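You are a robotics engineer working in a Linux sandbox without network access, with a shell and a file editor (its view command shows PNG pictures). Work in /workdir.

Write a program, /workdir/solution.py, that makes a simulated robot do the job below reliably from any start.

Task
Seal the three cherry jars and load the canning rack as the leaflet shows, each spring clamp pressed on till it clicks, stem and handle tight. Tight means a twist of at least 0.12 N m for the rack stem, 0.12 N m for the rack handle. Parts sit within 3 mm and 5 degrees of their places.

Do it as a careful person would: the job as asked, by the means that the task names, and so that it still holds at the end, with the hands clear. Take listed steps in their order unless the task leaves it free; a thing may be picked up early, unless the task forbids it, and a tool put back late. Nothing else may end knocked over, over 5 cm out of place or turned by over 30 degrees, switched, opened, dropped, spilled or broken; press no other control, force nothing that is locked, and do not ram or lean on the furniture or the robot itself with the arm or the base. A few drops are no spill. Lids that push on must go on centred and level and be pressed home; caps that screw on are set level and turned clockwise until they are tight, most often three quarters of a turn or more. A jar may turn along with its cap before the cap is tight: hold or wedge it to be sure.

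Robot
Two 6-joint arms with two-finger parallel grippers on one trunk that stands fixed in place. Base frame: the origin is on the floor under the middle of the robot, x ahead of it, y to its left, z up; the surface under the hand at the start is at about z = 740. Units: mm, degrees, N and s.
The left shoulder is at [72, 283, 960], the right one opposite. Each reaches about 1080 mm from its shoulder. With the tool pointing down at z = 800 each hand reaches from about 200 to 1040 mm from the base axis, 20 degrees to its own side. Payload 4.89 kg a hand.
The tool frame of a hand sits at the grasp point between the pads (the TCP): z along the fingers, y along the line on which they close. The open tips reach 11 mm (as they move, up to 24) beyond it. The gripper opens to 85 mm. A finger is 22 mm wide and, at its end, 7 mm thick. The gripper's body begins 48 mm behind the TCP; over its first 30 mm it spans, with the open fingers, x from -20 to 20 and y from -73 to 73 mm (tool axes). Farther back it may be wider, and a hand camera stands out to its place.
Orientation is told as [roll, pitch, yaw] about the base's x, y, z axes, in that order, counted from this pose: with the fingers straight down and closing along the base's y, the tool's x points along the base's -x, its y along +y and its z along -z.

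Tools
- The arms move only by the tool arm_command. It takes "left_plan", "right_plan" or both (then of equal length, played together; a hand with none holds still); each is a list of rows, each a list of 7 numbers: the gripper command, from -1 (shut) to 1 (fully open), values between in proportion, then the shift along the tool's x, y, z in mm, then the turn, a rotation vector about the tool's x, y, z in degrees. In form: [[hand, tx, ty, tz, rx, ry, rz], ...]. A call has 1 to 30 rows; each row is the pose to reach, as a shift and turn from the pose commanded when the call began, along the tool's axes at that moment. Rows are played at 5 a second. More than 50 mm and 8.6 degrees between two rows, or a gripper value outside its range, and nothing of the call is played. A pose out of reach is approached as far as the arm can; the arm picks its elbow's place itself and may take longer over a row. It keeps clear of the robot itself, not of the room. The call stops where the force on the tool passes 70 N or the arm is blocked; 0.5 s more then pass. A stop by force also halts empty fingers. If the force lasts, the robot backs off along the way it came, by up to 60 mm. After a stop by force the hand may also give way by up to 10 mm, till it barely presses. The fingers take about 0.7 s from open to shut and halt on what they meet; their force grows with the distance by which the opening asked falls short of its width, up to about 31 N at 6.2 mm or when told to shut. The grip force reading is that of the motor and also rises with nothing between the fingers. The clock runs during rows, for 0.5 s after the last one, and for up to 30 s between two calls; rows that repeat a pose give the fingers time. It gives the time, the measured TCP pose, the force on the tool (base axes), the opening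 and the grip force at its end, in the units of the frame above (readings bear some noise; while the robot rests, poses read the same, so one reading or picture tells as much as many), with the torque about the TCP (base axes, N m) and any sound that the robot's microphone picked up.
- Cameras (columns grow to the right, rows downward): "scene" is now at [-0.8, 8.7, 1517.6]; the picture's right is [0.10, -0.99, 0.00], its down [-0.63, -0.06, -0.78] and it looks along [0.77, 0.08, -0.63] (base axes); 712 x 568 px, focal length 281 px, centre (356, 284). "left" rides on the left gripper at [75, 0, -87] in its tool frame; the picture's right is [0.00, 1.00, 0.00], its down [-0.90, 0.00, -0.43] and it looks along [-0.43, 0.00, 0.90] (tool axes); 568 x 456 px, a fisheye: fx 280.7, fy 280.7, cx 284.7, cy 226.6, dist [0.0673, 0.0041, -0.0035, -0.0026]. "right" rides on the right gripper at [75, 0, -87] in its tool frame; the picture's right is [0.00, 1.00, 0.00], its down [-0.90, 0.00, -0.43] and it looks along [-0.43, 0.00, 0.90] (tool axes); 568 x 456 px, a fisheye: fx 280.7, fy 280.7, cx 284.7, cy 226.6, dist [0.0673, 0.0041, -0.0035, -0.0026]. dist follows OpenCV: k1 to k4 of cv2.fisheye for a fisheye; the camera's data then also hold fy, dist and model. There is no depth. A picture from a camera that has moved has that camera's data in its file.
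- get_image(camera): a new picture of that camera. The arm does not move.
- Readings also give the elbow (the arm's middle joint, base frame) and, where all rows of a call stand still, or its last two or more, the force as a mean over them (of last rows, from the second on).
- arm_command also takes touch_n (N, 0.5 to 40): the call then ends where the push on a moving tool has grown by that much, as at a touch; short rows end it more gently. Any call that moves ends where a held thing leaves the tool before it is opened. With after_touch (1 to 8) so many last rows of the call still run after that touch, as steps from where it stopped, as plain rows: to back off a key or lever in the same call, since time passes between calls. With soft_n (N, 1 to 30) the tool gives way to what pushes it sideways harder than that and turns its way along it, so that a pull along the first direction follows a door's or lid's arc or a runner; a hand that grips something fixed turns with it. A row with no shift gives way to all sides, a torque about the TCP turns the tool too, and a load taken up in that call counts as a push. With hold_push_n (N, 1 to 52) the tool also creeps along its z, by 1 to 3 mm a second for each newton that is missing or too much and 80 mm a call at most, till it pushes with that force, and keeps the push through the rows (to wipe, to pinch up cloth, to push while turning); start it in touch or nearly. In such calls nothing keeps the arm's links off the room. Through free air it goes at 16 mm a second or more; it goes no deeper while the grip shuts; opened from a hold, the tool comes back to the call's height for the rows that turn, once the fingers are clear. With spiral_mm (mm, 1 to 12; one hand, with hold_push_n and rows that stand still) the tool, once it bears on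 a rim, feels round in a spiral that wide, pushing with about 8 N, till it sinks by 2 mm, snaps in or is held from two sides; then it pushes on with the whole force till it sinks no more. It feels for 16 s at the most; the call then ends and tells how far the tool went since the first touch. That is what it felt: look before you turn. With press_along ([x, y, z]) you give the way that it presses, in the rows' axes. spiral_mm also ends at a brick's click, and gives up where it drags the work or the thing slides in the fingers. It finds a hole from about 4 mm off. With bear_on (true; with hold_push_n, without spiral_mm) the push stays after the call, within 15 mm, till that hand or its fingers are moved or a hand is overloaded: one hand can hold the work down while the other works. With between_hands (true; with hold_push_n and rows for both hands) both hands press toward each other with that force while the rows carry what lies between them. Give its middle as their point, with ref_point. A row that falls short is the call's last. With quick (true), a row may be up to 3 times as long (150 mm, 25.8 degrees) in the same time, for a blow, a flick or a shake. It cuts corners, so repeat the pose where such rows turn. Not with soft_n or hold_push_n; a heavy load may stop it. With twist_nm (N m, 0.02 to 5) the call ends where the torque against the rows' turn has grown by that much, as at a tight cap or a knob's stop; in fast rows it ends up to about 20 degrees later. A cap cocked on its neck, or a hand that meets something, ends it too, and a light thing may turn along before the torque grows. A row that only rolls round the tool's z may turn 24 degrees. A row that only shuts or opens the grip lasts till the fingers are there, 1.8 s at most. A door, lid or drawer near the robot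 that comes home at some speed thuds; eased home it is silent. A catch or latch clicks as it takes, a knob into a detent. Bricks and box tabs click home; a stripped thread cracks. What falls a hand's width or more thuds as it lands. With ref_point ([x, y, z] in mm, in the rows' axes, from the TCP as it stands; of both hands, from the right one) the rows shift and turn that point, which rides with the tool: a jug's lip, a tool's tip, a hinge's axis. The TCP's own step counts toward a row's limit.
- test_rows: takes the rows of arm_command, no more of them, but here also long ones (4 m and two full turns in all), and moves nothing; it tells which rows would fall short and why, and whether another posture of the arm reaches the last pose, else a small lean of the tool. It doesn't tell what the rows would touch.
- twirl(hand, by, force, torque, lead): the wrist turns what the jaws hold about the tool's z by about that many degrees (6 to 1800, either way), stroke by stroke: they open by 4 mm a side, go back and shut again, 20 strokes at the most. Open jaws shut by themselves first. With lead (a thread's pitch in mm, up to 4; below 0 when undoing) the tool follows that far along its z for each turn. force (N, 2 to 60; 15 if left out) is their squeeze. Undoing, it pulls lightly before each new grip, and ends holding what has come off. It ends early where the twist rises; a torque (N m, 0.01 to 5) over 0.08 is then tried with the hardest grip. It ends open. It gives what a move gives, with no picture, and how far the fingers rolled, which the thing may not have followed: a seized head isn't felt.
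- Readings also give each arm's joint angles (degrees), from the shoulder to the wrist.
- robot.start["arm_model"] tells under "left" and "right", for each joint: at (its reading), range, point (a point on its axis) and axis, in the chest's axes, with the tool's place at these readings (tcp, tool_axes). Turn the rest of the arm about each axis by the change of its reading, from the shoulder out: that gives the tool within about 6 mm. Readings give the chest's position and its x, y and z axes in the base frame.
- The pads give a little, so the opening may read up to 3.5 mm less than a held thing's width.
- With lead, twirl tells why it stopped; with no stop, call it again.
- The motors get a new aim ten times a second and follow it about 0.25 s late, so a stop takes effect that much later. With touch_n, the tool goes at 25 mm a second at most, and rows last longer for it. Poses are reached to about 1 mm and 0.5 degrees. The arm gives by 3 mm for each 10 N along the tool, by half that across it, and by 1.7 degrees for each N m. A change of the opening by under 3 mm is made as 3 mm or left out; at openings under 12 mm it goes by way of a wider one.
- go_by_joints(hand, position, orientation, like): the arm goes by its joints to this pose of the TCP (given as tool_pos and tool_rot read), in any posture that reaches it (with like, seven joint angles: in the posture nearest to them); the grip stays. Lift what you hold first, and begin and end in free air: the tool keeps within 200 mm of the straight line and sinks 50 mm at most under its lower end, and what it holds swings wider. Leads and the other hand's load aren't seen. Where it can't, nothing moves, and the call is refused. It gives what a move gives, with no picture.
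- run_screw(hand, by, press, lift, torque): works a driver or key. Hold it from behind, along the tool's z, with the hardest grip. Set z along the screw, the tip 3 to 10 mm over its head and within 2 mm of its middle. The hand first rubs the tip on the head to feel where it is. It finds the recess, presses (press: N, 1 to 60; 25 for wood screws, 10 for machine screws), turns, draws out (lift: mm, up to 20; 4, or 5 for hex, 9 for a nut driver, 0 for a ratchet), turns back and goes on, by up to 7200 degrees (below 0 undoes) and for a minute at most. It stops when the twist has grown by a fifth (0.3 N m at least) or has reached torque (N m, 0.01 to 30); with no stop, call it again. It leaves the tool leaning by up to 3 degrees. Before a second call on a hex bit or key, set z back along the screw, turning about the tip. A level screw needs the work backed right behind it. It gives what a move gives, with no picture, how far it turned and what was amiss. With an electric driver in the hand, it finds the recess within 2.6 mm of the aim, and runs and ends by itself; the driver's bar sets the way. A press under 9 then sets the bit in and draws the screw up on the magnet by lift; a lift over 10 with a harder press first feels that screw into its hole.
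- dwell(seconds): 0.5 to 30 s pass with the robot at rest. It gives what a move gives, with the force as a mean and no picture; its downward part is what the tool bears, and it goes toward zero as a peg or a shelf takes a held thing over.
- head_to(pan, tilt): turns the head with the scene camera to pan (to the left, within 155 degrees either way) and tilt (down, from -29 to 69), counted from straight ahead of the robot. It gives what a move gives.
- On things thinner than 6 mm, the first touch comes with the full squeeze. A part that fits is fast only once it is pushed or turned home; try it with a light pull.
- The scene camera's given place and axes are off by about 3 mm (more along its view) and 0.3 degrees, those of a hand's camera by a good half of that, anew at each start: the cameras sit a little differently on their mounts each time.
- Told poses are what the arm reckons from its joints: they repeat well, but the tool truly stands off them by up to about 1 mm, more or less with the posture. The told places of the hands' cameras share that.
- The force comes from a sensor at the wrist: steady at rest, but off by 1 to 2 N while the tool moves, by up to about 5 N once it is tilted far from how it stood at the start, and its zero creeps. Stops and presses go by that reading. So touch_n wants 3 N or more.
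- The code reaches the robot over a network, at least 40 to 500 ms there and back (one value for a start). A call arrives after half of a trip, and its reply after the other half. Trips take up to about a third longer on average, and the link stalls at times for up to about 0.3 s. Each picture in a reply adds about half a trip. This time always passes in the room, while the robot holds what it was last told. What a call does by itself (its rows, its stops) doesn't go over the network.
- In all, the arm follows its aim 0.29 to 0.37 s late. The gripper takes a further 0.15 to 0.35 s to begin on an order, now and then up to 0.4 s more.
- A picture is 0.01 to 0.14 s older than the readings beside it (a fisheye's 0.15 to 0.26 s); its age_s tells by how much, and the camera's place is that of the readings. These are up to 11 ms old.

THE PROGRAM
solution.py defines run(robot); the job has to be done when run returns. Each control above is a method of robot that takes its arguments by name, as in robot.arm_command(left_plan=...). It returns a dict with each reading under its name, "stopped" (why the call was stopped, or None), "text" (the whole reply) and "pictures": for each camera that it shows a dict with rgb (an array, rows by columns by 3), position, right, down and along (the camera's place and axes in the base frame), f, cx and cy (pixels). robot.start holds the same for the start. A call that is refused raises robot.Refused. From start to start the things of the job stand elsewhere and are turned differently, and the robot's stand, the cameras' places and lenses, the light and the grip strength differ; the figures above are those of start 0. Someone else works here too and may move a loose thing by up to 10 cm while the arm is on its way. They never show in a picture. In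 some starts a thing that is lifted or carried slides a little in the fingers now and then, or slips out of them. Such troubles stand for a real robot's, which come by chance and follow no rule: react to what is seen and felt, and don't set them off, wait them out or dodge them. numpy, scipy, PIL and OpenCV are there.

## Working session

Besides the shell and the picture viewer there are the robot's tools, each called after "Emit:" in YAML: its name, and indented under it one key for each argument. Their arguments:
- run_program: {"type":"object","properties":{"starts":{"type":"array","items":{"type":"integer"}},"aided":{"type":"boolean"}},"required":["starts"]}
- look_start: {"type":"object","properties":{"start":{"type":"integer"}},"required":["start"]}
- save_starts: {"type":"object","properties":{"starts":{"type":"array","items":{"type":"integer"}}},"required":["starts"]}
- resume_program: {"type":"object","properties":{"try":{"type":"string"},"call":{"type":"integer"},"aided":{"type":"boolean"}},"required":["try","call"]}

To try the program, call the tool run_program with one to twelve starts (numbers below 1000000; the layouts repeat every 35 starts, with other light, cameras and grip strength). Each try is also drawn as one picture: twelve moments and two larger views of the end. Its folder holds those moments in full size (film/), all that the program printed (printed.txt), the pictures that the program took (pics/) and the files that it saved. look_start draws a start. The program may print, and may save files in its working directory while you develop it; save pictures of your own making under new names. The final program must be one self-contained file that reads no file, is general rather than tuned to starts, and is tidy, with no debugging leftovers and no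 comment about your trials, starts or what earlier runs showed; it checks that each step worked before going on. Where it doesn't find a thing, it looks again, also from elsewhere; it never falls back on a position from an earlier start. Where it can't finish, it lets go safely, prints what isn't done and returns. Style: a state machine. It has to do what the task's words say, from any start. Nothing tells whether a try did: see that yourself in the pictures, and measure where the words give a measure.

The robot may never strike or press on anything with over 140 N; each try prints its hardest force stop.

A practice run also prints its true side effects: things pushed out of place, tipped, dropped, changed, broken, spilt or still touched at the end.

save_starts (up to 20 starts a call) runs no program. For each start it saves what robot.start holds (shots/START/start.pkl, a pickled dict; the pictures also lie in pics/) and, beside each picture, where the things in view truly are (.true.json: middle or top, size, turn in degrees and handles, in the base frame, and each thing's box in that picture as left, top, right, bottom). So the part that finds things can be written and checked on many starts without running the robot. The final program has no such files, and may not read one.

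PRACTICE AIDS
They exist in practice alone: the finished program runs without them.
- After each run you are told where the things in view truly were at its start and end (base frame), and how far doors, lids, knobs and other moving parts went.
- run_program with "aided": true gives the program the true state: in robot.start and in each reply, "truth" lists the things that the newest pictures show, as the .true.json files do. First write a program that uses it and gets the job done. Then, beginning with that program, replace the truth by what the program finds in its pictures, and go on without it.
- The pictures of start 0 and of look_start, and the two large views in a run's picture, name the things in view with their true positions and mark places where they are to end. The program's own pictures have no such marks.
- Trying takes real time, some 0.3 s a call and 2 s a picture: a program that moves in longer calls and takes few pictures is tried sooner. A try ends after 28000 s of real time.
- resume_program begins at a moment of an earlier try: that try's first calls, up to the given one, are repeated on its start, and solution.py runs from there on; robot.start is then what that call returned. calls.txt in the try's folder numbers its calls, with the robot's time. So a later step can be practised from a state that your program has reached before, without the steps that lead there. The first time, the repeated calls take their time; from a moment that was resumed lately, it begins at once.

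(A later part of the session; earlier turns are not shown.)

```bash
cd /workdir; cat src/30_camera.py src/40_fit.py
```

```text
# --------------------------------------------------------------------------- pictures

TABLE = 740.0
BOARD_TOP = TABLE + 8


def box(xs, ys, zs):
    return np.array([(x, y, z) for x in xs for y in ys for z in zs], float)


def finger_shapes(opening):
    """The corners of the pads and links of both fingers, in the tool's frame."""
    tip, face = tip_reach(opening), opening / 2
    pad = box((-11, 11), (face, face + 8), (tip - 38, tip))
    links = np.vstack([box((-14, 14), (face - 1, face + 31), (tip - 58, tip - 35)), box((-20, 20), (8, 68), (-80,))])
    return [shape * (1, side, 1) for shape in (pad, links) for side in (1, -1)]


class Picture:
    """A picture of a hand's fisheye camera, with the part that the gripper leaves free."""

    def __init__(self, data, arm):
        self.arm, self.tool_p, self.tool_R = arm, arm.p, arm.R
        self.rgb = data['rgb']
        self.told_position = vec(*data['position'])
        self.told_axes = np.array([data['right'], data['down'], data['along']], float)
        self.focal = vec(data['f'], data.get('fy', data['f']))
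        self.centre, self.distortion = vec(data['cx'], data['cy']), data['dist']
        self.mount(arm.lens)
        rows, columns = np.indices(self.rgb.shape[:2])
        free = ((np.hypot(columns - data['cx'], rows - data['cy']) < 305) & (rows < 380)).astype(np.uint8)
        for shape in finger_shapes(arm.opening):
            corners = self.project(arm.p + shape @ arm.R.T)
            cv2.fillConvexPoly(free, cv2.convexHull(corners.astype(np.int32)), 0)
        self.free = cv2.erode(free, np.ones((9, 9)), borderType=cv2.BORDER_CONSTANT, borderValue=0)
        self.brightness = float(np.percentile(self.rgb.max(2)[self.free > 0], 70))

    def mount(self, lens):
        """Corrects the told camera pose by a shift and a turn in the camera's own axes."""
        self.position = self.told_position + lens[:3] @ self.told_axes
        self.axes = turn(lens[3:6], 1) @ self.told_axes

    def project(self, points):
        q = (points - self.position) @ self.axes.T
        radius = np.hypot(q[..., 0], q[..., 1]) + 1e-9
        theta = np.minimum(np.arctan2(radius, q[..., 2]), 1.5)
        k, t2 = self.distortion, theta * theta
        bent = theta * (1 + t2 * (k[0] + t2 * (k[1] + t2 * (k[2] + t2 * k[3]))))
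        return self.centre + self.focal * q[..., :2] * (bent / radius)[..., None]

    def colours(self, pixels):
        """The colours at a two-dimensional array of pixel positions."""
        return cv2.remap(self.rgb.astype(np.float32), pixels.astype(np.float32), None, cv2.INTER_CUBIC).clip(0, 255)

    def shows(self, pixels):
        columns = np.clip(np.rint(pixels[..., 0]), 0, self.free.shape[1] - 1).astype(int)
        rows = np.clip(np.rint(pixels[..., 1]), 0, self.free.shape[0] - 1).astype(int)
        return self.free[rows, columns] > 0


class Map:
    """A level grid onto which pictures are projected; its rows run along x, its columns along y."""

    def __init__(self, low, high, cell):
        self.low, self.cell = vec(*low[:2]), cell
        self.shape = tuple(np.ceil((vec(*high[:2]) - self.low) / cell).astype(int))
        self.xy = self.low + np.moveaxis(np.indices(self.shape), 0, -1) * cell

    def fuse(self, pictures, z, cue):
        """The mean of cue(top-down colours, picture) over the pictures, near and steep views counting most."""
        points = np.dstack([self.xy, np.full(self.shape, z)])
        total, weights = 0, np.full(self.shape + (1,), 0.02, np.float32)
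        for picture in pictures:
            pixels = picture.project(points)
            sight = points - picture.position
            steepness = np.abs(sight[..., 2]) / np.linalg.norm(sight, axis=2)
            weight = (picture.shows(pixels) * steepness ** 6).astype(np.float32)[..., None]
            if weight.max() > 0.02:
                total = total + weight * np.atleast_3d(cue(picture.colours(pixels), picture))
                weights += weight
        return (total / weights).astype(np.float32)

    def match(self, layers, template, yaws):
        """Slides a template over the layers. Returns the best score of each cell and its yaw.

        template(yaw) gives level offsets and, for each, the layer to read.
        """
        pad = math.ceil(max(np.abs(template(yaw)[0]).max() for yaw in yaws) / self.cell) + 1
        padded = [np.pad(layers[..., k], pad) for k in range(layers.shape[2])]
        best, best_yaw = np.full(self.shape, -1e9, np.float32), np.zeros(self.shape, np.float32)
        for yaw in yaws:
            offsets, channels = template(yaw)
            score = np.zeros(self.shape, np.float32)
            for (i, j), k in zip(np.rint(offsets[:, :2] / self.cell).astype(int) + pad, channels):
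                score += padded[k][i:i + self.shape[0], j:j + self.shape[1]]
            score /= len(offsets)
            best_yaw[score > best] = yaw
            np.maximum(best, score, out=best)
        return best, best_yaw

    def peaks(self, score, spacing, floor, count):
        """The cells of the highest peaks that stand at least `spacing` apart."""
        score, found = score.copy(), []
        while len(found) < count and score.max() > floor:
            cell = np.unravel_index(score.argmax(), score.shape)
            found.append(cell)
            score[np.linalg.norm(self.xy - self.xy[cell], axis=2) < spacing] = -1e9
        return found


def ramp(value, low, high):
    return np.clip((value - low) / (high - low), 0, 1)


def log_ratio(rgb, a, b):
    return np.log((rgb[..., a] + 8) / (rgb[..., b] + 8))


def blur(image, sigma):
    return cv2.GaussianBlur(image, (0, 0), sigma)


# --------------------------------------------------------------------------- fitting shapes to edges
#
# A cue turns colour profiles, taken across a contour from the inside outward,
# into the strength of the edge that the contour should show.

def change(profiles):
    return profiles[:, 2:-6] - profiles[:, 6:-2]


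def level_of(profiles):
    return profiles.mean((1, 2))[:, None] + 25


def any_edge(rgb):
    return np.linalg.norm(change(rgb), axis=2) / level_of(rgb) / 0.13


def faint_edge(rgb):
    return any_edge(rgb) * 2.4


def dark_inside(rgb):
    return -change(rgb[..., 1]) / level_of(rgb) / 0.16


def orange_inside(rgb):
    return change(rgb[..., 0] - rgb[..., 1]) / level_of(rgb) / 0.10


def wood_inside(rgb):
    return change(rgb @ np.float32([1, -0.7, -0.3])) / level_of(rgb) / 0.02


def bright_line(rgb):
    grey = rgb @ np.float32([0.15, 0.3, 0.55])
    sides = grey[:, :-8], grey[:, 8:]
    return (grey[:, 4:-4] - 0.3 * np.minimum(*sides) - 0.7 * np.maximum(*sides)) / level_of(rgb) / 0.06


def circle(radius, z, count=36, start=0.0):
    return np.array([at_height(radius * heading(start + 360 * k / count), z) for k in range(count)])


def lathe(*profile, count=24):
    return np.vstack([circle(radius, z, count) for radius, z in profile])


def along(corners, spacing, closed=False):
    """Evenly spaced points on a polyline, and its direction at each."""
    corners = np.vstack([corners, corners[:1]]) if closed else np.asarray(corners, float)
    legs = np.diff(corners, axis=0)
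    ends = np.concatenate([[0], np.cumsum(np.linalg.norm(legs, axis=1))])
    count = max(1, round(ends[-1] / spacing))
    stations = (np.arange(count) + 0.5) * ends[-1] / count
    leg = np.searchsorted(ends, stations) - 1
    return corners[leg] + unit(legs[leg]) * (stations - ends[leg])[:, None], unit(legs[leg])


class Line:
    """A contour fixed on a part. Its inside lies to the left, as seen from above the part."""

    def __init__(self, corners, cue, closed=True, spacing=4.0, facing=None):
        self.points, self.tangents = along(corners, spacing, closed)
        self.cue, self.facing = cue, facing

    def seen_from(self, eye):
        rays = unit(self.points - eye)
        across = np.cross(rays, self.tangents) * (1 if eye[2] > self.points[0, 2] else -1)
        keep = np.linalg.norm(across, axis=1) > 0.45
        if self.facing is not None:
            keep &= (-rays @ np.atleast_2d(self.facing).T).max(1) > 0.55
        return self.points[keep], unit(across[keep])


class Outline:
    """The silhouette of a convex solid, without the stretch that another solid covers.

    It counts only where the line of sight makes at least the angle `aslant` with the part's axis.
    """

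    def __init__(self, corners, cue, spacing=4.0, hidden_by=None, aslant=0):
        self.corners, self.cue, self.spacing, self.hidden_by, self.aslant = corners, cue, spacing, hidden_by, aslant

    def seen_from(self, eye):
        middle = self.corners.mean(0)
        view = swing(middle - eye, Z + 1e-6 * X)

        def flat(points):
            q = (points - eye) @ view.T
            return (q[:, :2] / q[:, 2:] * 1000).astype(np.float32)

        hull = cv2.convexHull(flat(self.corners), returnPoints=False)[:, 0]
        points, tangents = along(self.corners[hull], self.spacing, closed=True)
        across = np.cross(unit(points - eye), tangents)
        keep = (np.linalg.norm(across, axis=1) > 0.45) & (angle_between(eye - middle, Z) >= self.aslant)
        if self.hidden_by is not None:
            cover = cv2.convexHull(flat(self.hidden_by))
            keep &= np.array([cv2.pointPolygonTest(cover, tuple(map(float, q)), True) < -3 for q in flat(points)])
        across *= np.sign(np.sum(across * (points - middle), axis=1, keepdims=True))
        return points[keep], unit(across[keep])


@dataclass
class Hold:
    """A way to take a part, in the part's own frame."""
    point: tuple                # lies midway between the pads
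    width: float
    depths: tuple               # how far the fingertips go below the point, best first
    across: tuple = ()          # the ways the fingers may close; none for any way round the axis
    gap: float = 7.0            # room left between each pad and the part
    lean: float = 55.0          # how far the fingers may lean
    mounts: bool = True         # whether the part can go onto the rack from this hold
    gropes: bool = False        # whether the fingers go on toward the best depth until they touch what the part lies on
    asides: tuple = (0,)        # how far off the middle the open fingers may stand, to drag the part as they shut

    @property
    def opening(self):
        return self.width + 2 * self.gap


@dataclass(eq=False)
class Kind:
    """A kind of part, described about the middle of its foot as it stands upright."""
    name: str
    contours: list
    skin: np.ndarray
    middle: np.ndarray
    holds: list = field(default_factory=list)
    least_score: float = 0.3
    pale: np.ndarray = None     # points at which neither red nor orange can show


@dataclass(eq=False)
class Thing:
    kind: Kind
    p: np.ndarray
    R: np.ndarray
    score: float = 0.0

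    def place(self, points):
        return self.p + points @ self.R.T

    def moved(self, shift=0.0, spin=np.eye(3)):
        """A copy that is turned about its middle and shifted."""
        return Thing(self.kind, self.middle + shift + spin @ (self.p - self.middle), spin @ self.R, self.score)

    def within(self, p, R):
        """A copy that is told in the frame of a hand or of the rack."""
        return Thing(self.kind, (self.p - p) @ R, R.T @ self.R)

    def carried_by(self, p, R):
        """The reverse of within."""
        return Thing(self.kind, p + R @ self.p, R @ self.R)

    @property
    def middle(self):
        return self.place(self.kind.middle)

    @property
    def tilt(self):
        return angle_between(self.R[:, 2], Z)

    @property
    def yaw(self):
        return bearing(self.R[:, 0])


def edge_candidates(thing, picture, reach):
    """For each visible contour point: its place, its outward direction, and the edges found along that."""
    eye = (picture.position - thing.p) @ thing.R
    pixel = np.linalg.norm(eye - thing.kind.middle) / picture.focal[0]
    half = math.ceil(reach / pixel * 2) + 5
    steps = np.arange(-half, half + 1) * pixel / 2
    found = []
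    for contour in thing.kind.contours:
        points, outward = contour.seen_from(eye)
        points, outward = thing.place(points), outward @ thing.R.T
        keep = picture.shows(picture.project(points))
        if not keep.any():
            continue
        points, outward = points[keep], outward[keep]
        sideways = np.cross(outward, unit(points - picture.position))[:, None] * pixel * 1.3
        line = points[:, None] + outward[:, None] * steps[:, None]
        raw = contour.cue(sum(picture.colours(picture.project(line + k * sideways)) for k in (-1, 0, 1)) / 3)
        before, here, after = raw[:, :-2], raw[:, 1:-1], raw[:, 2:]
        peak = (here > before) & (here >= after) & (here > 0) & picture.shows(picture.project(line[:, 5:-5]))
        offsets = steps[5:-5] + pixel / 4 * peak * (after - before) / np.maximum(2 * here - before - after, 1e-6)
        found.append((points, outward, offsets, peak * here ** 2 / (here ** 2 + 1)))
    if not found:
        return None
    return (*(np.concatenate(part) for part in zip(*found)), max(0.55, 0.8 * pixel))


def agreement(thing, pictures):
    """How much of the thing's contours the pictures show where they should be, from 0 to 1."""
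    total, count = 0.0, 10
    for picture in pictures:
        candidates = edge_candidates(thing, picture, 3)
        if candidates:
            _, _, offsets, strengths, width = candidates
            total += (strengths * np.exp(-0.5 * (offsets / width) ** 2)).max(1).sum()
            count += len(offsets)
    if thing.kind.pale is not None:
        colours = [picture.colours(picture.project(thing.place(thing.kind.pale))[None]) for picture in pictures]
        total *= max(0, 1 - 4 * np.mean(log_ratio(np.vstack(colours), 0, 1) > 0.45))
    return float(total / count)


def fit(thing, pictures, slack, reach=8.0, axes=np.eye(3)):
    """Moves a thing until its contours lie on the pictures' edges.

    slack tells how far it may be off: three shifts and three turns, along the given axes.
    """
    start = thing
    stiffness = np.diag(1 / np.square(np.concatenate([slack[:3], np.radians(slack[3:])])))
    for spread in (reach / 2, reach / 4, reach / 8):
        views = [view for view in (edge_candidates(thing, p, max(3, 2.2 * spread)) for p in pictures) if view]
        rows = [np.hstack([outward @ axes, np.cross(points - thing.middle, outward) @ axes])
                for points, outward, *_ in views]
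        drift = np.concatenate([(thing.middle - start.middle) @ axes, np.radians(turn_vector(thing.R @ start.R.T)) @ axes])
        x = np.zeros(6)
        for sigma in np.geomspace(spread, spread / 2, 7):
            normal, pull = stiffness.copy(), -stiffness @ drift
            for jacobian, (_, _, offsets, strengths, width) in zip(rows, views):
                near = strengths * np.exp(-0.5 * ((offsets - (jacobian @ x)[:, None]) / max(sigma, width)) ** 2)
                weight = 0.35 / (width ** 2 + 0.25 * sigma ** 2) / (near.sum(1) + 0.25)
                normal += (jacobian.T * near.sum(1) * weight) @ jacobian
                pull += jacobian.T @ ((near * offsets).sum(1) * weight)
            x = np.linalg.solve(normal, pull)
        thing = thing.moved(axes @ x[:3], turn(axes @ x[3:], math.degrees(1)))
    thing.score = agreement(thing, pictures)
    return thing
```

```bash
cd /workdir; cat src/45_parts.py src/50_rack.py
```

```text
# --------------------------------------------------------------------------- the parts' shapes

def solid(*profile):
    """Points on the surface of a turned part, close enough together for collision checks."""
    outline, _ = along([(radius, 0, z) for radius, z in profile], 3)
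    stations = [(radius, z) for radius, _, z in outline] + list(profile)
    return np.vstack([circle(radius, z, max(1, round(radius * 1.8))) for radius, z in stations])


def filled(xs, ys, zs, spacing=3):
    return box(*(np.linspace(low, high, math.ceil((high - low) / spacing) + 1) for low, high in (xs, ys, zs)))


def make_jar():
    body = (24, 0), (26, 3), (26, 62)
    contours = [Outline(lathe((24, 4), (24, 57)), dark_inside),
                Line(circle(18.5, 68), dark_inside, spacing=3, facing=Z),
                Outline(lathe(*body), any_edge, hidden_by=lathe((28, 63), (28, 66))),
                Outline(lathe((28, 63), (28, 66)), any_edge),
                Outline(lathe((21.5, 66), (21.5, 74)), any_edge, hidden_by=lathe((28, 63), (28, 66)))]
    skin = solid((0, 0), *body, (28, 63), (28, 66), (21.5, 66), (21.5, 74), (0, 74))
    holds = [Hold((0, 0, 64.5), 56, (19,), lean=20), Hold((0, 0, 33), 52, (16,), gap=9, mounts=False)]
    return Kind('jar', contours, skin, 35 * Z, holds, 0.3)


def make_ring():
    rim = [at_height(28 * heading(angle), 2) for angle in np.linspace(11, 349, 36)]
    tab = [(27.5, -5, 2), (36, -5, 2), (36, 5, 2), (27.5, 5, 2)]
    contours = [Line(rim, orange_inside, closed=False), Line(circle(22.5, 2)[::-1], orange_inside),
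                Line(tab, orange_inside, closed=False, spacing=1.2)]
    skin = np.vstack([solid((25, 0), (28, 0), (28, 2), (25, 2)), filled((28, 36), (-5, 5), (0, 2))])
    groping = dict(depths=(4.5, -0.3, -2.5, -5), gap=6, lean=12, gropes=True)
    holds = [Hold((43.5, 0, 1), 10, across=(Y,), **groping),
             *(Hold(25 * heading(angle) + Z, 6, across=(heading(angle),), mounts=False, **groping) for angle in (180, 90, -90))]
    return Kind('ring', contours, skin, 1 * Z, holds, 0.35)


def make_lid():
    contours = [Outline(lathe((28, 0.5), (28, 10), count=36), faint_edge, spacing=2.5),
                Line(circle(21.75, 5.5), faint_edge, spacing=8)]
    holds = [Hold((0, 0, 6), 56, (3.5, 1.5), gap=6, lean=20)]
    skin = solid((25, 0), (28, 0), (28, 11), (0, 11))
    return Kind('lid', contours, skin, 6 * Z, holds, 0.35, pale=lathe((8, 8), (16, 8), (24, 8)))


def make_clamp():
    half = [(6, 26), (16, 33.5), (24, 33.5), (29.5, 27), (29.5, 9), (27.3, 6), (30, 0)]
    profile = np.array([(-x, 0, z) for x, z in half[::-1]] + [(x, 0, z) for x, z in half], float)
    contours = []
    for side in (Y, -Y):
        contours += [Line(profile + 7 * side, bright_line, closed=False, spacing=2, facing=side),
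                     Line(profile + 7 * side, any_edge, closed=False, spacing=6, facing=-side),
                     Line(profile[3:-3] + 7 * side, any_edge, closed=False, spacing=2.5, facing=(Z, -Z))]
    contours += [Line([corner - 7 * Y, corner + 7 * Y], any_edge, closed=False, facing=(Z, -Z)) for corner in profile[3:-3]]
    strip = np.vstack([along(profile, 2.5)[0], profile])
    lying = dict(depths=(5, 2.5, 0), gap=5, mounts=False, asides=(0, -2.5, 2.5))
    holds = [Hold((0, 0, 28), 14, (4, 1), (Y,), gap=6, lean=20),
             Hold((0, 0, 15), 60, (5, 2.5), (X,), gap=9, mounts=False),
             Hold((0, 0, 15), 60, across=(X,), **lying),
             Hold((0, 0, 28), 4.5, across=(Z,), lean=20, **lying),
             *(Hold((0, 0, z), 60, across=(X,), **lying) for z in (25, 33)),
             *(Hold((x, 0, 13), 3, across=(X,), lean=12, **lying) for x in (-28.5, 28.5)),
             *(Hold((x, 0, 17), 34, across=(unit(vec(-x, 0, 140)),), lean=12, **lying) for x in (-26, 26))]
    return Kind('clamp', contours, np.vstack([strip + y * Y for y in np.linspace(-7, 7, 5)]), 21 * Z, holds, 0.34)


def make_wheel():
    contours = [Outline(lathe((60, 0), (60, 3.5), count=48), any_edge, spacing=6),
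                Line(circle(49.5, 2, 48)[::-1], any_edge, spacing=8),
                Line(circle(12, 11.5), any_edge, spacing=3), Line(circle(4.2, 12), any_edge, spacing=2)]
    spokes = []
    for angle in range(0, 360, 60):
        for side in (-2.5, 2.5):
            contours.append(Line(np.array([(17, side, 2.5), (46, side, 2.5)]) @ turn(Z, angle).T, any_edge, False, 6))
        spokes.append(filled((12, 50), (-2.5, 2.5), (0, 3.5)) @ turn(Z, angle).T)
    skin = np.vstack([solid((50, 0), (60, 0), (60, 3.5), (50, 3.5)), solid((12, 0), (12, 12), (4, 12)), *spokes])
    return Kind('wheel', contours, skin, 3 * Z, [Hold((0, 0, 8.5), 24, (3,), gap=6, lean=20)], 0.45)


def make_handle():
    knob, neck = ((9.5, 11), (19.4, 18), (19.4, 29), (16.5, 32)), ((9, 0), (9, 12))
    contours = [Outline(lathe(*knob), dark_inside, 2.5, hidden_by=lathe(*neck)),
                Outline(lathe(*neck), dark_inside, 2, hidden_by=lathe(*knob))]
    return Kind('handle', contours, solid((4, 0), neck[0], *knob, (0, 32)), 21 * Z, [Hold((0, 0, 23.5), 39, (9.5, 6))], 0.39)


def make_stem():
    hexagon = np.vstack([circle(11.2, z, 6) for z in (52, 87)])
    thread, shaft = lathe((4, 87), (4, 107.5), count=12), lathe((7, 12), (7, 52))
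    contours = [Outline(hexagon, dark_inside, 2, hidden_by=thread), Outline(thread, any_edge, 2.5, hidden_by=hexagon),
                Outline(shaft, any_edge, 2.5, hidden_by=hexagon, aslant=40),
                Outline(lathe((8.7, 0), (8.7, 12)), any_edge, 1.5, hidden_by=shaft, aslant=40)]
    skin = solid((8.7, 0), (8.7, 12), (7, 12), (7, 52), (10.5, 52), (10.5, 87), (4, 87), (4, 108), (0, 108))
    holds = [Hold((0, 0, 69), 20, (16, 7), tuple(heading(angle) for angle in (30, 90, 150))),
             Hold((0, 0, 40), 14, (5, 2), lean=20, mounts=False)]
    return Kind('stem', contours, skin, 58 * Z, holds, 0.4)


def make_board(blocks=()):
    def rectangle(x, y, length, width, z):
        return np.array([(x + a * length / 2, y + b * width / 2, z) for a, b in ((-1, -1), (1, -1), (1, 1), (-1, 1))])
    top = rectangle(0, 0, 299, 260, 8)
    contours = [Line(top, wood_inside, spacing=10)] + [Line(rectangle(x, 75, 27.5, 52, 33.5), any_edge) for x in blocks]
    return Kind('board', contours, top, 8 * Z)


BOARDS_FROM_EDGE = 430      # from the boards' middles to the table's near edge
BLOCKS_AT, SOCKET_AT = (-110, -55, 0), vec(100, 75, 8)
BOARD_FACE = filled((-150, 150), (-130, 130), (8, 8), 2)
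RAILS = np.vstack([filled((x - 26, x + 26), (y - 3, y + 3), (16, 16), 2) for x in (-100, 0, 100) for y in (-13, 13)])
HOLDERS = np.vstack([solid((13, 33.5), (0, 33.5)) + at_height(SOCKET_AT, 0),
                     *(filled((x - 14, x + 14), (49, 101), (33.5, 33.5)) for x in BLOCKS_AT)])

JAR, RING, LID, CLAMP = make_jar(), make_ring(), make_lid(), make_clamp()
WHEEL, HANDLE, STEM = make_wheel(), make_handle(), make_stem()
BOARD, PARTS_BOARD = make_board(), make_board(BLOCKS_AT)


# --------------------------------------------------------------------------- the rack

PLATE_TOP = TABLE + 7
SEATS = circle(54, 0, 3)
RACK_HOLES = np.array([radius * heading(60 + 120 * k + angle) for k in range(3)
                       for radius, angle in ((40, 0), (60, 0), (80, 0), (78, 13), (78, -13))])


def make_rack():
    """The rack's frame lies in the middle of its plate's top, with x toward a seat."""
    collar = solid((27, 11), (30.5, 11))
    skin = np.vstack([solid((95, -7), (95, 0), (0, 0)), solid((4, 17), (0, 17)), *(collar + seat for seat in SEATS)])
    return Kind('rack', [], skin, 0 * Z, [Hold((0, 0, 10), 8, (4,), gap=5.5, lean=20)])


RACK = make_rack()


def spot_rack(pictures, low, high):
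    """Searches an area for the pattern of the rack's dark holes."""
    grid = Map(low, high, 2.0)

    def dark_spots(rgb, _):
        grey = rgb.mean(2)
        closed = cv2.morphologyEx(blur(grey, 0.7), cv2.MORPH_CLOSE, np.ones((9, 9)))
        return ramp(1 - blur(grey, 1.0) / (closed + 5), 0.1, 0.5)

    spots = blur(grid.fuse(pictures, PLATE_TOP, dark_spots), 0.7)
    spots -= blur(spots, 5)
    score, yaws = grid.match(spots[..., None], lambda yaw: (RACK_HOLES @ turn(Z, yaw).T, [0] * 15), range(120, 240, 2))
    cell = np.unravel_index(score.argmax(), score.shape)
    return posed(RACK, at_height(grid.xy[cell], PLATE_TOP), float(yaws[cell])) if score[cell] > 0.12 else None


def hole_pixels(picture, rack):
    """The numbers and pixel positions of those holes that the picture shows whole."""
    patch = np.moveaxis(np.indices((49, 49)) - 24, 0, -1) * 0.4
    radius = np.linalg.norm(patch, axis=2)
    numbers, pixels = [], []
    for number, hole in enumerate(rack.place(RACK_HOLES)):
        for _ in range(4):
            seen = picture.project(hole + np.dstack([patch, 0 * radius]))
            grey = picture.colours(seen).mean(2)
            plate, dark = np.median(grey[(radius > 7) & (radius < 9)]), np.percentile(grey[radius < 7], 15)
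            weight = ramp((plate - grey) / (plate - dark + 1e-6), 0.3, 0.7) * (radius < 7.5)
            hole = hole + at_height((patch * weight[..., None]).sum((0, 1)) / (weight.sum() + 1e-6), 0)
        misfit = np.abs(weight - ramp(-radius, -5.4, -4.6)).sum() * 0.16
        if picture.shows(seen).all() and dark < 0.8 * plate and misfit < 17:
            numbers.append(number)
            pixels.append(picture.project(hole))
    return numbers, np.array(pixels).reshape(-1, 2)


def shows_rack(picture, rack):
    """Whether a picture shows holes right where the rack is thought to have them."""
    numbers, pixels = hole_pixels(picture, rack)
    return (np.linalg.norm(pixels - picture.project(rack.place(RACK_HOLES[numbers])), axis=1) < 3).any()


def fit_rack(pictures, rack, calibrate=False):
    """Fits the rack to its holes, and on request the camera's mount too. None if too few holes agree."""
    arm = pictures[0].arm
    lens = arm.lens
    for _ in range(2):
        sightings = [hole_pixels(picture, rack) for picture in pictures]
        if sum(len(numbers) for numbers, _ in sightings) < 4:
            return None

        def misses(x):
            holes = posed(RACK, x[:3], x[3]).place(RACK_HOLES)
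            if calibrate:
                for picture in pictures:
                    picture.mount(x[4:])
            errors = [(picture.project(holes[numbers]) - pixels).ravel()
                      for picture, (numbers, pixels) in zip(pictures, sightings)]
            priors = [(x[2] - PLATE_TOP) * 0.6], x[4:7] * 0.25, x[7:] * 2.5
            return np.concatenate([*errors, *priors])

        result = least_squares(misses, [*rack.p, rack.yaw, *(lens if calibrate else [])], loss='soft_l1', f_scale=0.4)
        rack, lens = posed(RACK, result.x[:3], result.x[3]), result.x[4:]
    errors = np.linalg.norm(misses(result.x)[:-7 if calibrate else -1].reshape(-1, 2), axis=1)
    if (errors < 1.6).sum() < max(4, 0.6 * len(errors)):
        return None
    if calibrate:
        arm.lens = lens
    return rack
```

```bash
cd /workdir; cat src/55_find.py src/60_plan.py
```

```text
# --------------------------------------------------------------------------- finding the parts

LEVEL = 4, 4, 0.05, 0.1, 0.1, 5     # the slack of a thing whose height and tilt are known


class Ground:
    """What loose parts may rest on: the table, the boards, and the rack with what is on it."""

    def __init__(self, boards, fixtures):
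        self.boards, self.fixtures, self.relief = boards, fixtures, Relief(fixtures)

    def under(self, points):
        """The height of what lies under each point; what rises well above a point stands beside it."""
        tops = self.relief.tops(points, 2)
        height = np.where(tops < points[:, 2] + 20, tops, PLATE_TOP)
        for board in self.boards:
            x, y, _ = ((points - board.p) @ board.R).T
            height[(np.abs(x) < 150) & (np.abs(y) < 130) & (height < BOARD_TOP)] = BOARD_TOP
            if board.kind is BOARD:
                height[(np.abs(x) < 130) & (np.abs(wrap(x, 100)) < 27) & (np.abs(np.abs(y) - 13) < 3)] = BOARD_TOP + 8
        return height


def settle(thing, ground):
    """Lets a thing sink and tip until it rests on the ground."""
    for _ in range(4):
        skin = thing.place(thing.kind.skin)
        arms, gaps = skin - thing.middle, skin[:, 2] - ground.under(skin)
        low = gaps < gaps.min() + 14
        rise = np.column_stack([np.ones(low.sum()), arms[low, :2], -arms[low, :2]])
        x = linprog([1, 0.6, 0.6, 0.6, 0.6], -rise, gaps[low], bounds=[(None, None)] + [(0, 0.15)] * 4).x
        slope = x[1:3] - x[3:]
        thing = thing.moved(x[0] * Z, turn(vec(slope[1], -slope[0], 0), math.degrees(1)))
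        if np.abs(slope).max() < 0.01:
            break
    return thing


def posed(kind, middle, yaw=0.0, tilt=0.0):
    """A part with its middle at a point, tipped about its own x and turned to a yaw."""
    R = turn(Z, yaw) @ turn(X, tilt)
    return Thing(kind, middle - R @ kind.middle, R)


def stood(kind, point, yaw, ground):
    """A part that stands upright on the ground under a point."""
    return Thing(kind, at_height(point, ground.under(at_height(point, TABLE)[None])[0]), turn(Z, yaw))


def best_views(pictures, point, count):
    """The nearest pictures that show a point and its surroundings."""
    def cost(picture):
        hidden = 1 - picture.shows(picture.project(point + circle(30, 0, 8))).mean()
        return np.linalg.norm(picture.position - point) * (1 + hidden)
    return sorted(pictures, key=cost)[:count]


def spot_boards(pictures):
    """The boards to the left and to the right, found by their wooden colour and their size."""
    grid = Map((450, -750), (1200, 800), 4.0)
    warmth = blur(grid.fuse(pictures, BOARD_TOP, lambda rgb, _: log_ratio(rgb, 0, 1) + 0.3 * log_ratio(rgb, 1, 2)), 0.8)
    falls = np.dstack([shifted(warmth, -dx, -dy) - shifted(warmth, dx, dy) for dx, dy in ((1, 0), (0, 1), (-1, 0), (0, -1))])
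    layers = np.clip(falls / 0.05, -1, 1)
    points, tangents = along(BOARD.skin * (1, 1, 0), 12, closed=True)

    def template(yaw):
        return points @ turn(Z, yaw).T, [round(bearing(tangent) / 90 - 1) % 4 for tangent in tangents]

    score, yaws = grid.match(layers, template, range(-20, 21))
    boards = [posed(BOARD, at_height(grid.xy[cell], BOARD_TOP), float(yaws[cell])) for cell in grid.peaks(score, 300, 0.4, 2)]
    boards = [fit(board, best_views(pictures, board.p, 4), (20, 20, 0.1, 0.1, 0.1, 10), 14) for board in boards]
    if len(boards) < 2 or min(board.score for board in boards) < 0.2:
        return None
    left, right = sorted(boards, key=lambda board: -board.p[1])
    right = Thing(PARTS_BOARD, right.p, right.R)
    return [left, fit(right, best_views(pictures, right.place(vec(-55, 75, 0)), 4), (5, 5, 0.1, 0.1, 0.1, 3), 6)]


def redness(rgb, _):
    red = log_ratio(rgb, 0, 1)
    return ramp(red, 0.25, 0.6) * ramp(red - 1.6 * log_ratio(rgb, 1, 2), -0.25, 0.1)


def orangeness(rgb, _):
    red = log_ratio(rgb, 0, 1)
    return ramp(red - 0.3 * log_ratio(rgb, 1, 2), 0.13, 0.3) * ramp(log_ratio(rgb, 1, 2), 0.12, 0.3)


def blueness(rgb, _):
    return ramp(log_ratio(rgb, 2, 1) + 0.5 * log_ratio(rgb, 2, 0), 0.1, 0.45)


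def blackness(rgb, picture):
    return ramp(-rgb.max(2) / picture.brightness, -0.42, -0.24)


def oddness(rgb, _):
    """How much a narrow thing differs in hue from what it stands on."""
    usual = cv2.medianBlur(rgb.astype(np.uint8), 35).astype(np.float32)
    return ramp(np.hypot(*(log_ratio(rgb, k, 1) - log_ratio(usual, k, 1) for k in (0, 2))), 0.03, 0.15)


def directed(derivative):
    """A cue with one layer for each 22.5 degrees of direction across a contour."""
    def cue(rgb, _):
        return np.dstack([derivative(rgb, *heading(22.5 * k)[:2].tolist()) for k in range(8)])
    return cue


def shifted(image, dx, dy):
    return cv2.warpAffine(image, np.float32([[1, 0, -dy], [0, 1, -dx]]), image.shape[1::-1], borderMode=cv2.BORDER_REPLICATE)


def crisp_edge(rgb, dx, dy):
    def slope(u, v, span):
        return shifted(rgb, u * span, v * span) - shifted(rgb, -u * span, -v * span)
    across = np.linalg.norm(slope(dx, dy, 1) - 0.25 * slope(dx, dy, 3.5), axis=2)
    excess = (across - np.linalg.norm(slope(-dy, dx, 1), axis=2) * 0.7) / (blur(rgb.mean(2), 3) + 25)
    return ramp(excess, 0, 0.05)


def thin_line(rgb, dx, dy):
    grey = rgb @ np.float32([0.15, 0.3, 0.55])
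    grey = (grey + shifted(grey, -dy, dx) + shifted(grey, dy, -dx)) / 3
    sides = np.maximum(shifted(grey, 2 * dx, 2 * dy), shifted(grey, -2 * dx, -2 * dy))
    return ramp((grey - sides) / (blur(grey, 3) + 25), 0.005, 0.09)


def contour_template(points, tangents):
    def template(yaw):
        angles = np.degrees(np.arctan2(tangents[:, 1], tangents[:, 0])) + yaw + 90
        return points @ turn(Z, yaw).T, np.rint(angles / 22.5).astype(int) % 8
    return template


def region_template(inside, outside):
    """Colour that is to be found at some points (layer 0) and missed at others (layer 1)."""
    return lambda yaw: (np.vstack([inside, outside]) @ turn(Z, yaw).T, [0] * len(inside) + [1] * len(outside))


def spot(kind, pictures, low, high, allowed, lift=0):
    """Rough poses in an area at which a part of this kind may be, best first. lift raises the search over the table."""
    grid = Map(low, high, 1.25 if kind in (LID, CLAMP) else 2.0)
    hints = []

    def note(z, tilt, score, yaws):
        points = np.dstack([grid.xy, np.full(grid.shape, z + lift)])
        for cell in grid.peaks(np.where(allowed(points), score, -1), 25, 0.01, 12):
            hints.append(replace(posed(kind, points[cell], float(yaws[cell]), tilt), score=float(score[cell])))

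    def colour(cue, z, inside, outside, yaws=(0,), tilt=0):
        layer = blur(grid.fuse(pictures, z + lift, cue), 0.7)
        note(z, tilt, *grid.match(np.dstack([layer, -layer]), region_template(inside, outside), yaws))

    def contour(derivative, z, shape, yaws=(0,), tilt=0):
        layers = blur(grid.fuse(pictures, z + lift, directed(derivative)), 0.6)
        note(z, tilt, *grid.match(layers - layers.mean(2, keepdims=True), contour_template(*shape), yaws))

    disc = lathe((5, 0), (10, 0), (15, 0))
    if kind is JAR:
        for z in 767, 800:
            colour(redness, z, disc, circle(42, 0))
    elif kind is RING:
        for z in 745, 757:
            colour(orangeness, z, circle(25.3, 0), lathe((17, 0), (34, 0), count=18))
    elif kind is WHEEL:
        colour(blueness, 748, circle(55, 0), circle(66, 0))
    elif kind is HANDLE:
        colour(blackness, 765, disc, circle(32, 0, 72))
    elif kind is STEM:
        for z, tilt in (755, 90), (812, 0):
            colour(blackness, z, lathe((4, 0), (8, 0)), circle(22, 0, 48), tilt=tilt)
    elif kind is LID:
        for z in 747, 755:
            contour(crisp_edge, z, along(circle(28, 0), 3, True))
    else:
        lying, edge = posed(CLAMP, np.zeros(3), 0, 90), CLAMP.contours[0]
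        for z in 754, 762:
            contour(thin_line, z, (lying.place(edge.points), edge.tangents @ lying.R.T), range(0, 360, 5), 90)
        beside = np.vstack([filled((-26, 26), (y, y), (0, 0)) for y in (-14, -12, 12, 14)])
        for z in 749, 774:
            colour(oddness, z, filled((-26, 26), (-3, 3), (0, 0)), beside, range(0, 180, 10))
    return sorted(hints, key=score_of, reverse=True)


def guesses(hint, ground):
    """The ways in which a part may stand or lie near a rough pose."""
    kind, point = hint.kind, hint.middle

    def resting(yaws, tilt):
        return [settle(posed(kind, point, yaw, tilt), ground) for yaw in yaws]

    def near_edges(step, yaw=0, tilt=0):
        """Beside an edge, a small shift decides whether the part tips over it."""
        found = resting([yaw], tilt)
        for angle in range(0, 360, 90):
            other = settle(posed(kind, point + step * heading(angle), yaw, tilt), ground)
            if all(angle_between(other.R[:, 2], thing.R[:, 2]) + angle_between(other.R[:, 1], thing.R[:, 1]) > 7
                   or abs(other.middle[2] - thing.middle[2]) > 4 for thing in found):
                found.append(other)
        return found

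    def spun(things, angles):
        return [thing.moved(0, turn(thing.R[:, 2], angle)) for thing in things for angle in angles]

    if kind is JAR:
        return near_edges(14) + resting(range(0, 360, 30), 90)
    if kind is HANDLE:
        return near_edges(6) + resting([0], 180) + resting(range(0, 360, 40), 60)
    if kind is LID:
        return near_edges(6)
    if kind is WHEEL:
        return spun(resting([0], 0), range(0, 60, 8))
    if kind is RING:
        return spun(near_edges(6), range(0, 360, 15))
    if kind is STEM:
        if hint.tilt > 45:
            return resting(range(0, 360, 20), 90)
        return [stood(kind, point, yaw, ground) for yaw in (0, 20, 40)]
    if 45 < hint.tilt < 135:
        return near_edges(6, bearing(hint.R[:, 2]) + 90, 90)
    return spun(resting([hint.yaw], 0) + resting([hint.yaw], 180), (-10, 0, 10))


def refit(thing, pictures, ground, reach=4):
    """Fits a loose thing anew, resting on what is under it wherever the pictures allow that."""
    free = fit(thing, pictures, (reach, reach, 2, 4, 4, 8), reach)
    if thing.kind is STEM and free.tilt < 15:
        return fit(stood(STEM, free.middle, free.yaw, ground), pictures, LEVEL, 8)
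    rested = settle(free, ground)
    if abs(rested.middle[2] - free.middle[2]) > 7 or angle_apart(rested.R, free.R) > 10:
        return free
    rested = fit(rested, pictures, LEVEL, 5)
    return rested if rested.score > 0.8 * free.score else free


def examine(hint, pictures, ground, reach=12):
    """The pose near a rough one that explains the pictures best."""
    def rough(guess):
        return fit(guess, pictures, (reach, reach, 2, 4, 4, 15), reach)

    best = max(map(rough, guesses(hint, ground)), key=score_of)
    if hint.kind is JAR and best.tilt > 45:
        turned = best.moved(0, turn(Z, 180))
        others = [rough(jar.moved(step * jar.R[:, 2])) for jar in (best, turned) for step in (-12, 0, 12)]
        best = max([best] + others, key=score_of)
    return refit(best, pictures, ground)


def score_of(thing):
    return thing.score


def footprint(thing):
    """How near to a thing's middle no other thing's middle can be."""
    return {RACK: 100, WHEEL: 62, JAR: 40, RING: 40, LID: 40}.get(thing.kind, 19)


def find(kind, count, pictures, ground, others, area):
    """What the pictures show of so many parts of a kind in an area, apart from the other things; likeliest first."""
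    board, rack = ground.boards[1], ground.fixtures[0]

    def allowed(points):
        free = ~in_leaflet(ground.boards, points) & (points[..., 0] > board.p[0] - BOARDS_FROM_EDGE + 15)
        for other in others:
            for core in other.place(np.outer((12, 37, 62), Z)) if other.kind is JAR else [other.middle]:
                free &= np.linalg.norm((points - core)[..., :2], axis=-1) > footprint(other)
        return free

    hints = spot(kind, pictures, *area, allowed)
    if kind is CLAMP:
        hints = [posed(CLAMP, board.place(vec(x, 75, 23)), board.yaw + 90) for x in BLOCKS_AT] + hints[:33]
    elif kind is STEM:
        hints = [posed(STEM, board.place(SOCKET_AT + 58 * Z))] + hints[:8]
    else:
        hints = hints[:2 * count + 3]
    if rack not in others and np.all(np.clip(rack.p[:2], area[0][:2], area[1][:2]) == rack.p[:2]):
        hints += spot(kind, pictures, rack.p - 130, rack.p + 130, allowed, lift=75)[:5]
    found = []
    for hint in hints:
        sure = [thing for thing in found if thing.score > kind.least_score + 0.15]
        if len(sure) < count and all(apart(hint.middle, thing.middle) > footprint(thing) for thing in sure):
            thing = examine(hint, best_views(pictures, hint.middle, 3), ground)
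            if thing.score > 0.9 * kind.least_score and allowed(thing.middle):
                found.append(thing)
                found.sort(key=score_of, reverse=True)
                found = [a for k, a in enumerate(found) if all(apart(a.middle, b.middle) > footprint(b) for b in found[:k])]
    return found


def in_leaflet(boards, points):
    """Whether points lie where the leaflet stands, behind the gap between the boards."""
    middle = (boards[0].p + boards[1].p) / 2
    return (points[..., 0] > middle[0] + 165) & (np.abs(points[..., 1] - middle[1]) < 235)


# --------------------------------------------------------------------------- planning

@lru_cache(maxsize=None)
def finger_points(opening):
    tip, face = tip_reach(opening), opening / 2
    finger = np.vstack([filled((-11, 11), (face, face + 7.5), (tip - 12, tip)),
                        filled((-11, 11), (face, face + 14), (tip - 36, tip - 12), 5)])
    return np.vstack([finger, finger * (1, -1, 1)])


@lru_cache(maxsize=None)
def hand_points(opening):
    """The fingers' links, the gripper's body, its housing and its camera."""
    tip, face = tip_reach(opening), opening / 2
    links = np.vstack([filled((-17, 17), (face, face + reach), (tip - up, tip - up), 9)
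                       for up, reach in ((32, 19), (41, 25), (50, 30), (59, 34))])
    return np.vstack([links, links * (1, -1, 1), filled((-20, 20), (-73, 73), (-78, -48), 12),
                      filled((-58, 40), (-42, 42), (-190, -78), 15), filled((55, 97), (-20, 20), (-120, -80), 12)])


TALLEST = TABLE + 128
SLIDES = {JAR: 26, STEM: 26}    # how far the long parts can slide down and yet stay in the fingers
WRIST_BALL = lathe((0, -62), (22, -58), (42, -46), (56, -26), (62, 0), count=18)


def bulk_points(arm, p, R, opening):
    """The hand without its fingers, and the wrist, at a pose."""
    joints = p - 242 * R[:, 2], arm.wrist(p, R[:, 2])[0]
    return np.vstack([p + hand_points(opening) @ R.T, *(joint + WRIST_BALL for joint in joints)])


class Relief:
    """The height of whatever stands on the table, on a millimetre grid."""

    LOW, SHAPE = vec(250, -800), (1050, 1650)

    def __init__(self, things, boards=(), floor=TABLE):
        self.heights = np.full(self.SHAPE, floor, np.float32)
        self.widened = {}
        surfaces = [thing.place(thing.kind.skin) for thing in things]
        if boards:
            leaflet = filled((0, 200), (-225, 225), (0, 0), 2.5)
            leaflet[:, 2] = np.minimum(2 * leaflet[:, 0], 280)
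            surfaces += [leaflet + (boards[0].p + boards[1].p) / 2 + 160 * X, boards[0].place(RAILS),
                         boards[1].place(HOLDERS), *(board.place(BOARD_FACE) for board in boards)]
        for points in surfaces:
            np.maximum.at(self.heights, self.cells(points), points[:, 2])

    def cells(self, points):
        return tuple(np.clip(np.rint(points[:, :2] - self.LOW).astype(int), 0, np.array(self.SHAPE) - 1).T)

    def tops(self, points, margin):
        """The height of the tallest thing within a margin of each point."""
        if margin not in self.widened:
            disc = cv2.getStructuringElement(cv2.MORPH_ELLIPSE, (2 * margin + 1,) * 2)
            self.widened[margin] = cv2.dilate(self.heights, disc)
        return self.widened[margin][self.cells(points)]

    def headroom(self, points, margin):
        return float((points[:, 2] - self.tops(points, margin)).min())

    def room(self, arm, p, R, hold):
        """How far the fingers keep from other things as the hand comes down to a pose; 0 if it can't."""
        if not (arm.reaches(p, R, 6) and arm.reaches(p + 70 * Z, R)):
            return 0
        if self.headroom(bulk_points(arm, p, R, hold.opening), 8) < 4:
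            return 0
        fingers = p + np.vstack([finger_points(hold.opening), finger_points(hold.width)]) @ R.T
        return next((margin for margin in (8, 5, 3, 2) if self.headroom(fingers, margin) > 1.1), 0)


@dataclass
class Grip:
    """A pose of the tool for taking a part, and how the part then lies in the hand."""
    hold: Hold
    p: np.ndarray
    R: np.ndarray
    load: Thing
    cost: float
    further: float      # how much deeper the fingers may feel their way


def closing_ways(thing, hold):
    """Level directions in which the fingers may close, each with the part's direction that it lines up."""
    axis = thing.R[:, 2]
    if hold.across:
        ways = [sign * thing.R @ across for across in hold.across for sign in (1, -1)]
        return [(unit(at_height(way, 0)), way) for way in ways if abs(way[2]) < 0.55]
    first = bearing(axis) + 90 if 2 < thing.tilt < 178 else 0
    levels = [heading(first + angle) for angle in range(0, 360, 15)]
    return [(level, unit(level - axis * (level @ axis))) for level in levels if abs(level @ axis) < 0.25]


def grips(arm, thing, relief):
    """All the ways in which an arm can take a thing, best first."""
    found = []
    for rank, hold in enumerate(thing.kind.holds):
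        point = thing.place(vec(*hold.point))
        for closing, way in closing_ways(thing, hold):
            R_held = swing(way, closing) @ thing.R
            held = Thing(thing.kind, point - R_held @ hold.point, R_held)
            for lean in (0, 6, -6, 12, -12, 20, -20, 28, -28, 35, -35, 45, -45, 55, -55):
                if abs(lean) > hold.lean:
                    break
                down = turn(closing, lean) @ -Z
                R = np.column_stack([np.cross(closing, down), closing, down])
                for aside, (shallower, depth) in product(hold.asides, enumerate(hold.depths)):
                    past = (depth - 11 * abs(math.sin(math.radians(lean)))) / -down[2]
                    p = point + (past - tip_reach(hold.width)) * down
                    room = relief.room(arm, p + aside * closing, R, hold)
                    if room:
                        cost = (60 / room + 0.5 * abs(lean) + 2 * angle_between(way, closing) + 4 * rank + 8 * shallower
                                + 3 * abs(aside) + 0.03 * abs(arm.roll(p, R) - arm.roll(arm.p, arm.R)))
                        further = hold.gropes * (hold.depths[0] - depth)
                        found.append(Grip(hold, p + aside * closing, R, held.within(p, R), cost, further))
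                        break
    return sorted(found, key=lambda grip: grip.cost)


def tool_for(load, goal):
    """The tool's pose at which what it holds has the goal's pose."""
    R = goal.R @ load.R.T
    return goal.p - R @ load.p, R


def stood_on(load, place, up):
    """Poses, at all yaws, in which a load rests on a place with this direction of its own pointing up."""
    R = swing(FINGERS_DOWN @ load.R @ up, Z) @ FINGERS_DOWN @ load.R
    thing = Thing(load.kind, np.zeros(3), R)
    thing = thing.moved(place - at_height(thing.middle, thing.place(thing.kind.skin)[:, 2].min()))
    return [thing.moved(0, turn(Z, yaw)) for yaw in range(0, 360, 20)]


def lean_at(load, goal):
    return angle_between(tool_for(load, goal)[1][:, 2], -Z)


def best_goal(arm, load, hold, goals, relief):
    """That one of several poses to which a load is brought most easily; None if there is no room at any."""
    options = []
    for goal in goals:
        p, R = tool_for(load, goal)
        room = relief.room(arm, p, R, hold) if abs(R[2, 1]) < 0.2 and lean_at(load, goal) < 62 else 0
        if room:
            roll = arm.roll(p, R)
            cost = 60 / room + 0.03 * abs(roll - arm.roll(arm.p, arm.R)) + 0.1 * max(0, abs(roll) - 130)
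            options.append((cost + 0.3 * lean_at(load, goal) + 0.1 * max(0, 900 - arm.wrist(p, R[:, 2])[0][2]), goal))
    return min(options, key=lambda option: option[0])[1] if options else None


def view_pose(arm, point, relief, distance, yaw=None):
    """A pose from which the hand's camera looks down on a point, near to a yaw if one is wanted."""
    wanted = bearing(-arm.R[:, 0]) if yaw is None else yaw
    options = []
    for offset in range(-180, 180, 20):
        for lean in range(0, 40, 5):
            R = tool_axes(wanted + offset, lean, bearing(point - arm.base))
            p = point - distance * R @ vec(-0.14, 0, 0.99) - R @ CAMERA_ON_TOOL
            p = p + Z * max(0, 16 - relief.headroom(carried_points(arm, p, R), 14))
            if arm.reaches(p, R, 4):
                options.append((lean + 0.12 * abs(offset) + 0.1 * p[2] + 0.03 * abs(arm.roll(p, R)), p, R))
                break
    if not options:
        raise Failed(f'the {arm.side} camera cannot be brought over {np.round(point)}')
    return min(options, key=lambda option: option[0])[1:]


def carried_points(arm, p, R):
    """All that moves with the tool, at a pose."""
    opening = round(arm.opening)
    points = [bulk_points(arm, p, R, opening), p + finger_points(opening) @ R.T]
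    if arm.load:
        points.append(arm.load.carried_by(p, R).place(arm.load.kind.skin) - SLIDES.get(arm.load.kind, 0) * Z)
    return np.vstack(points)
```

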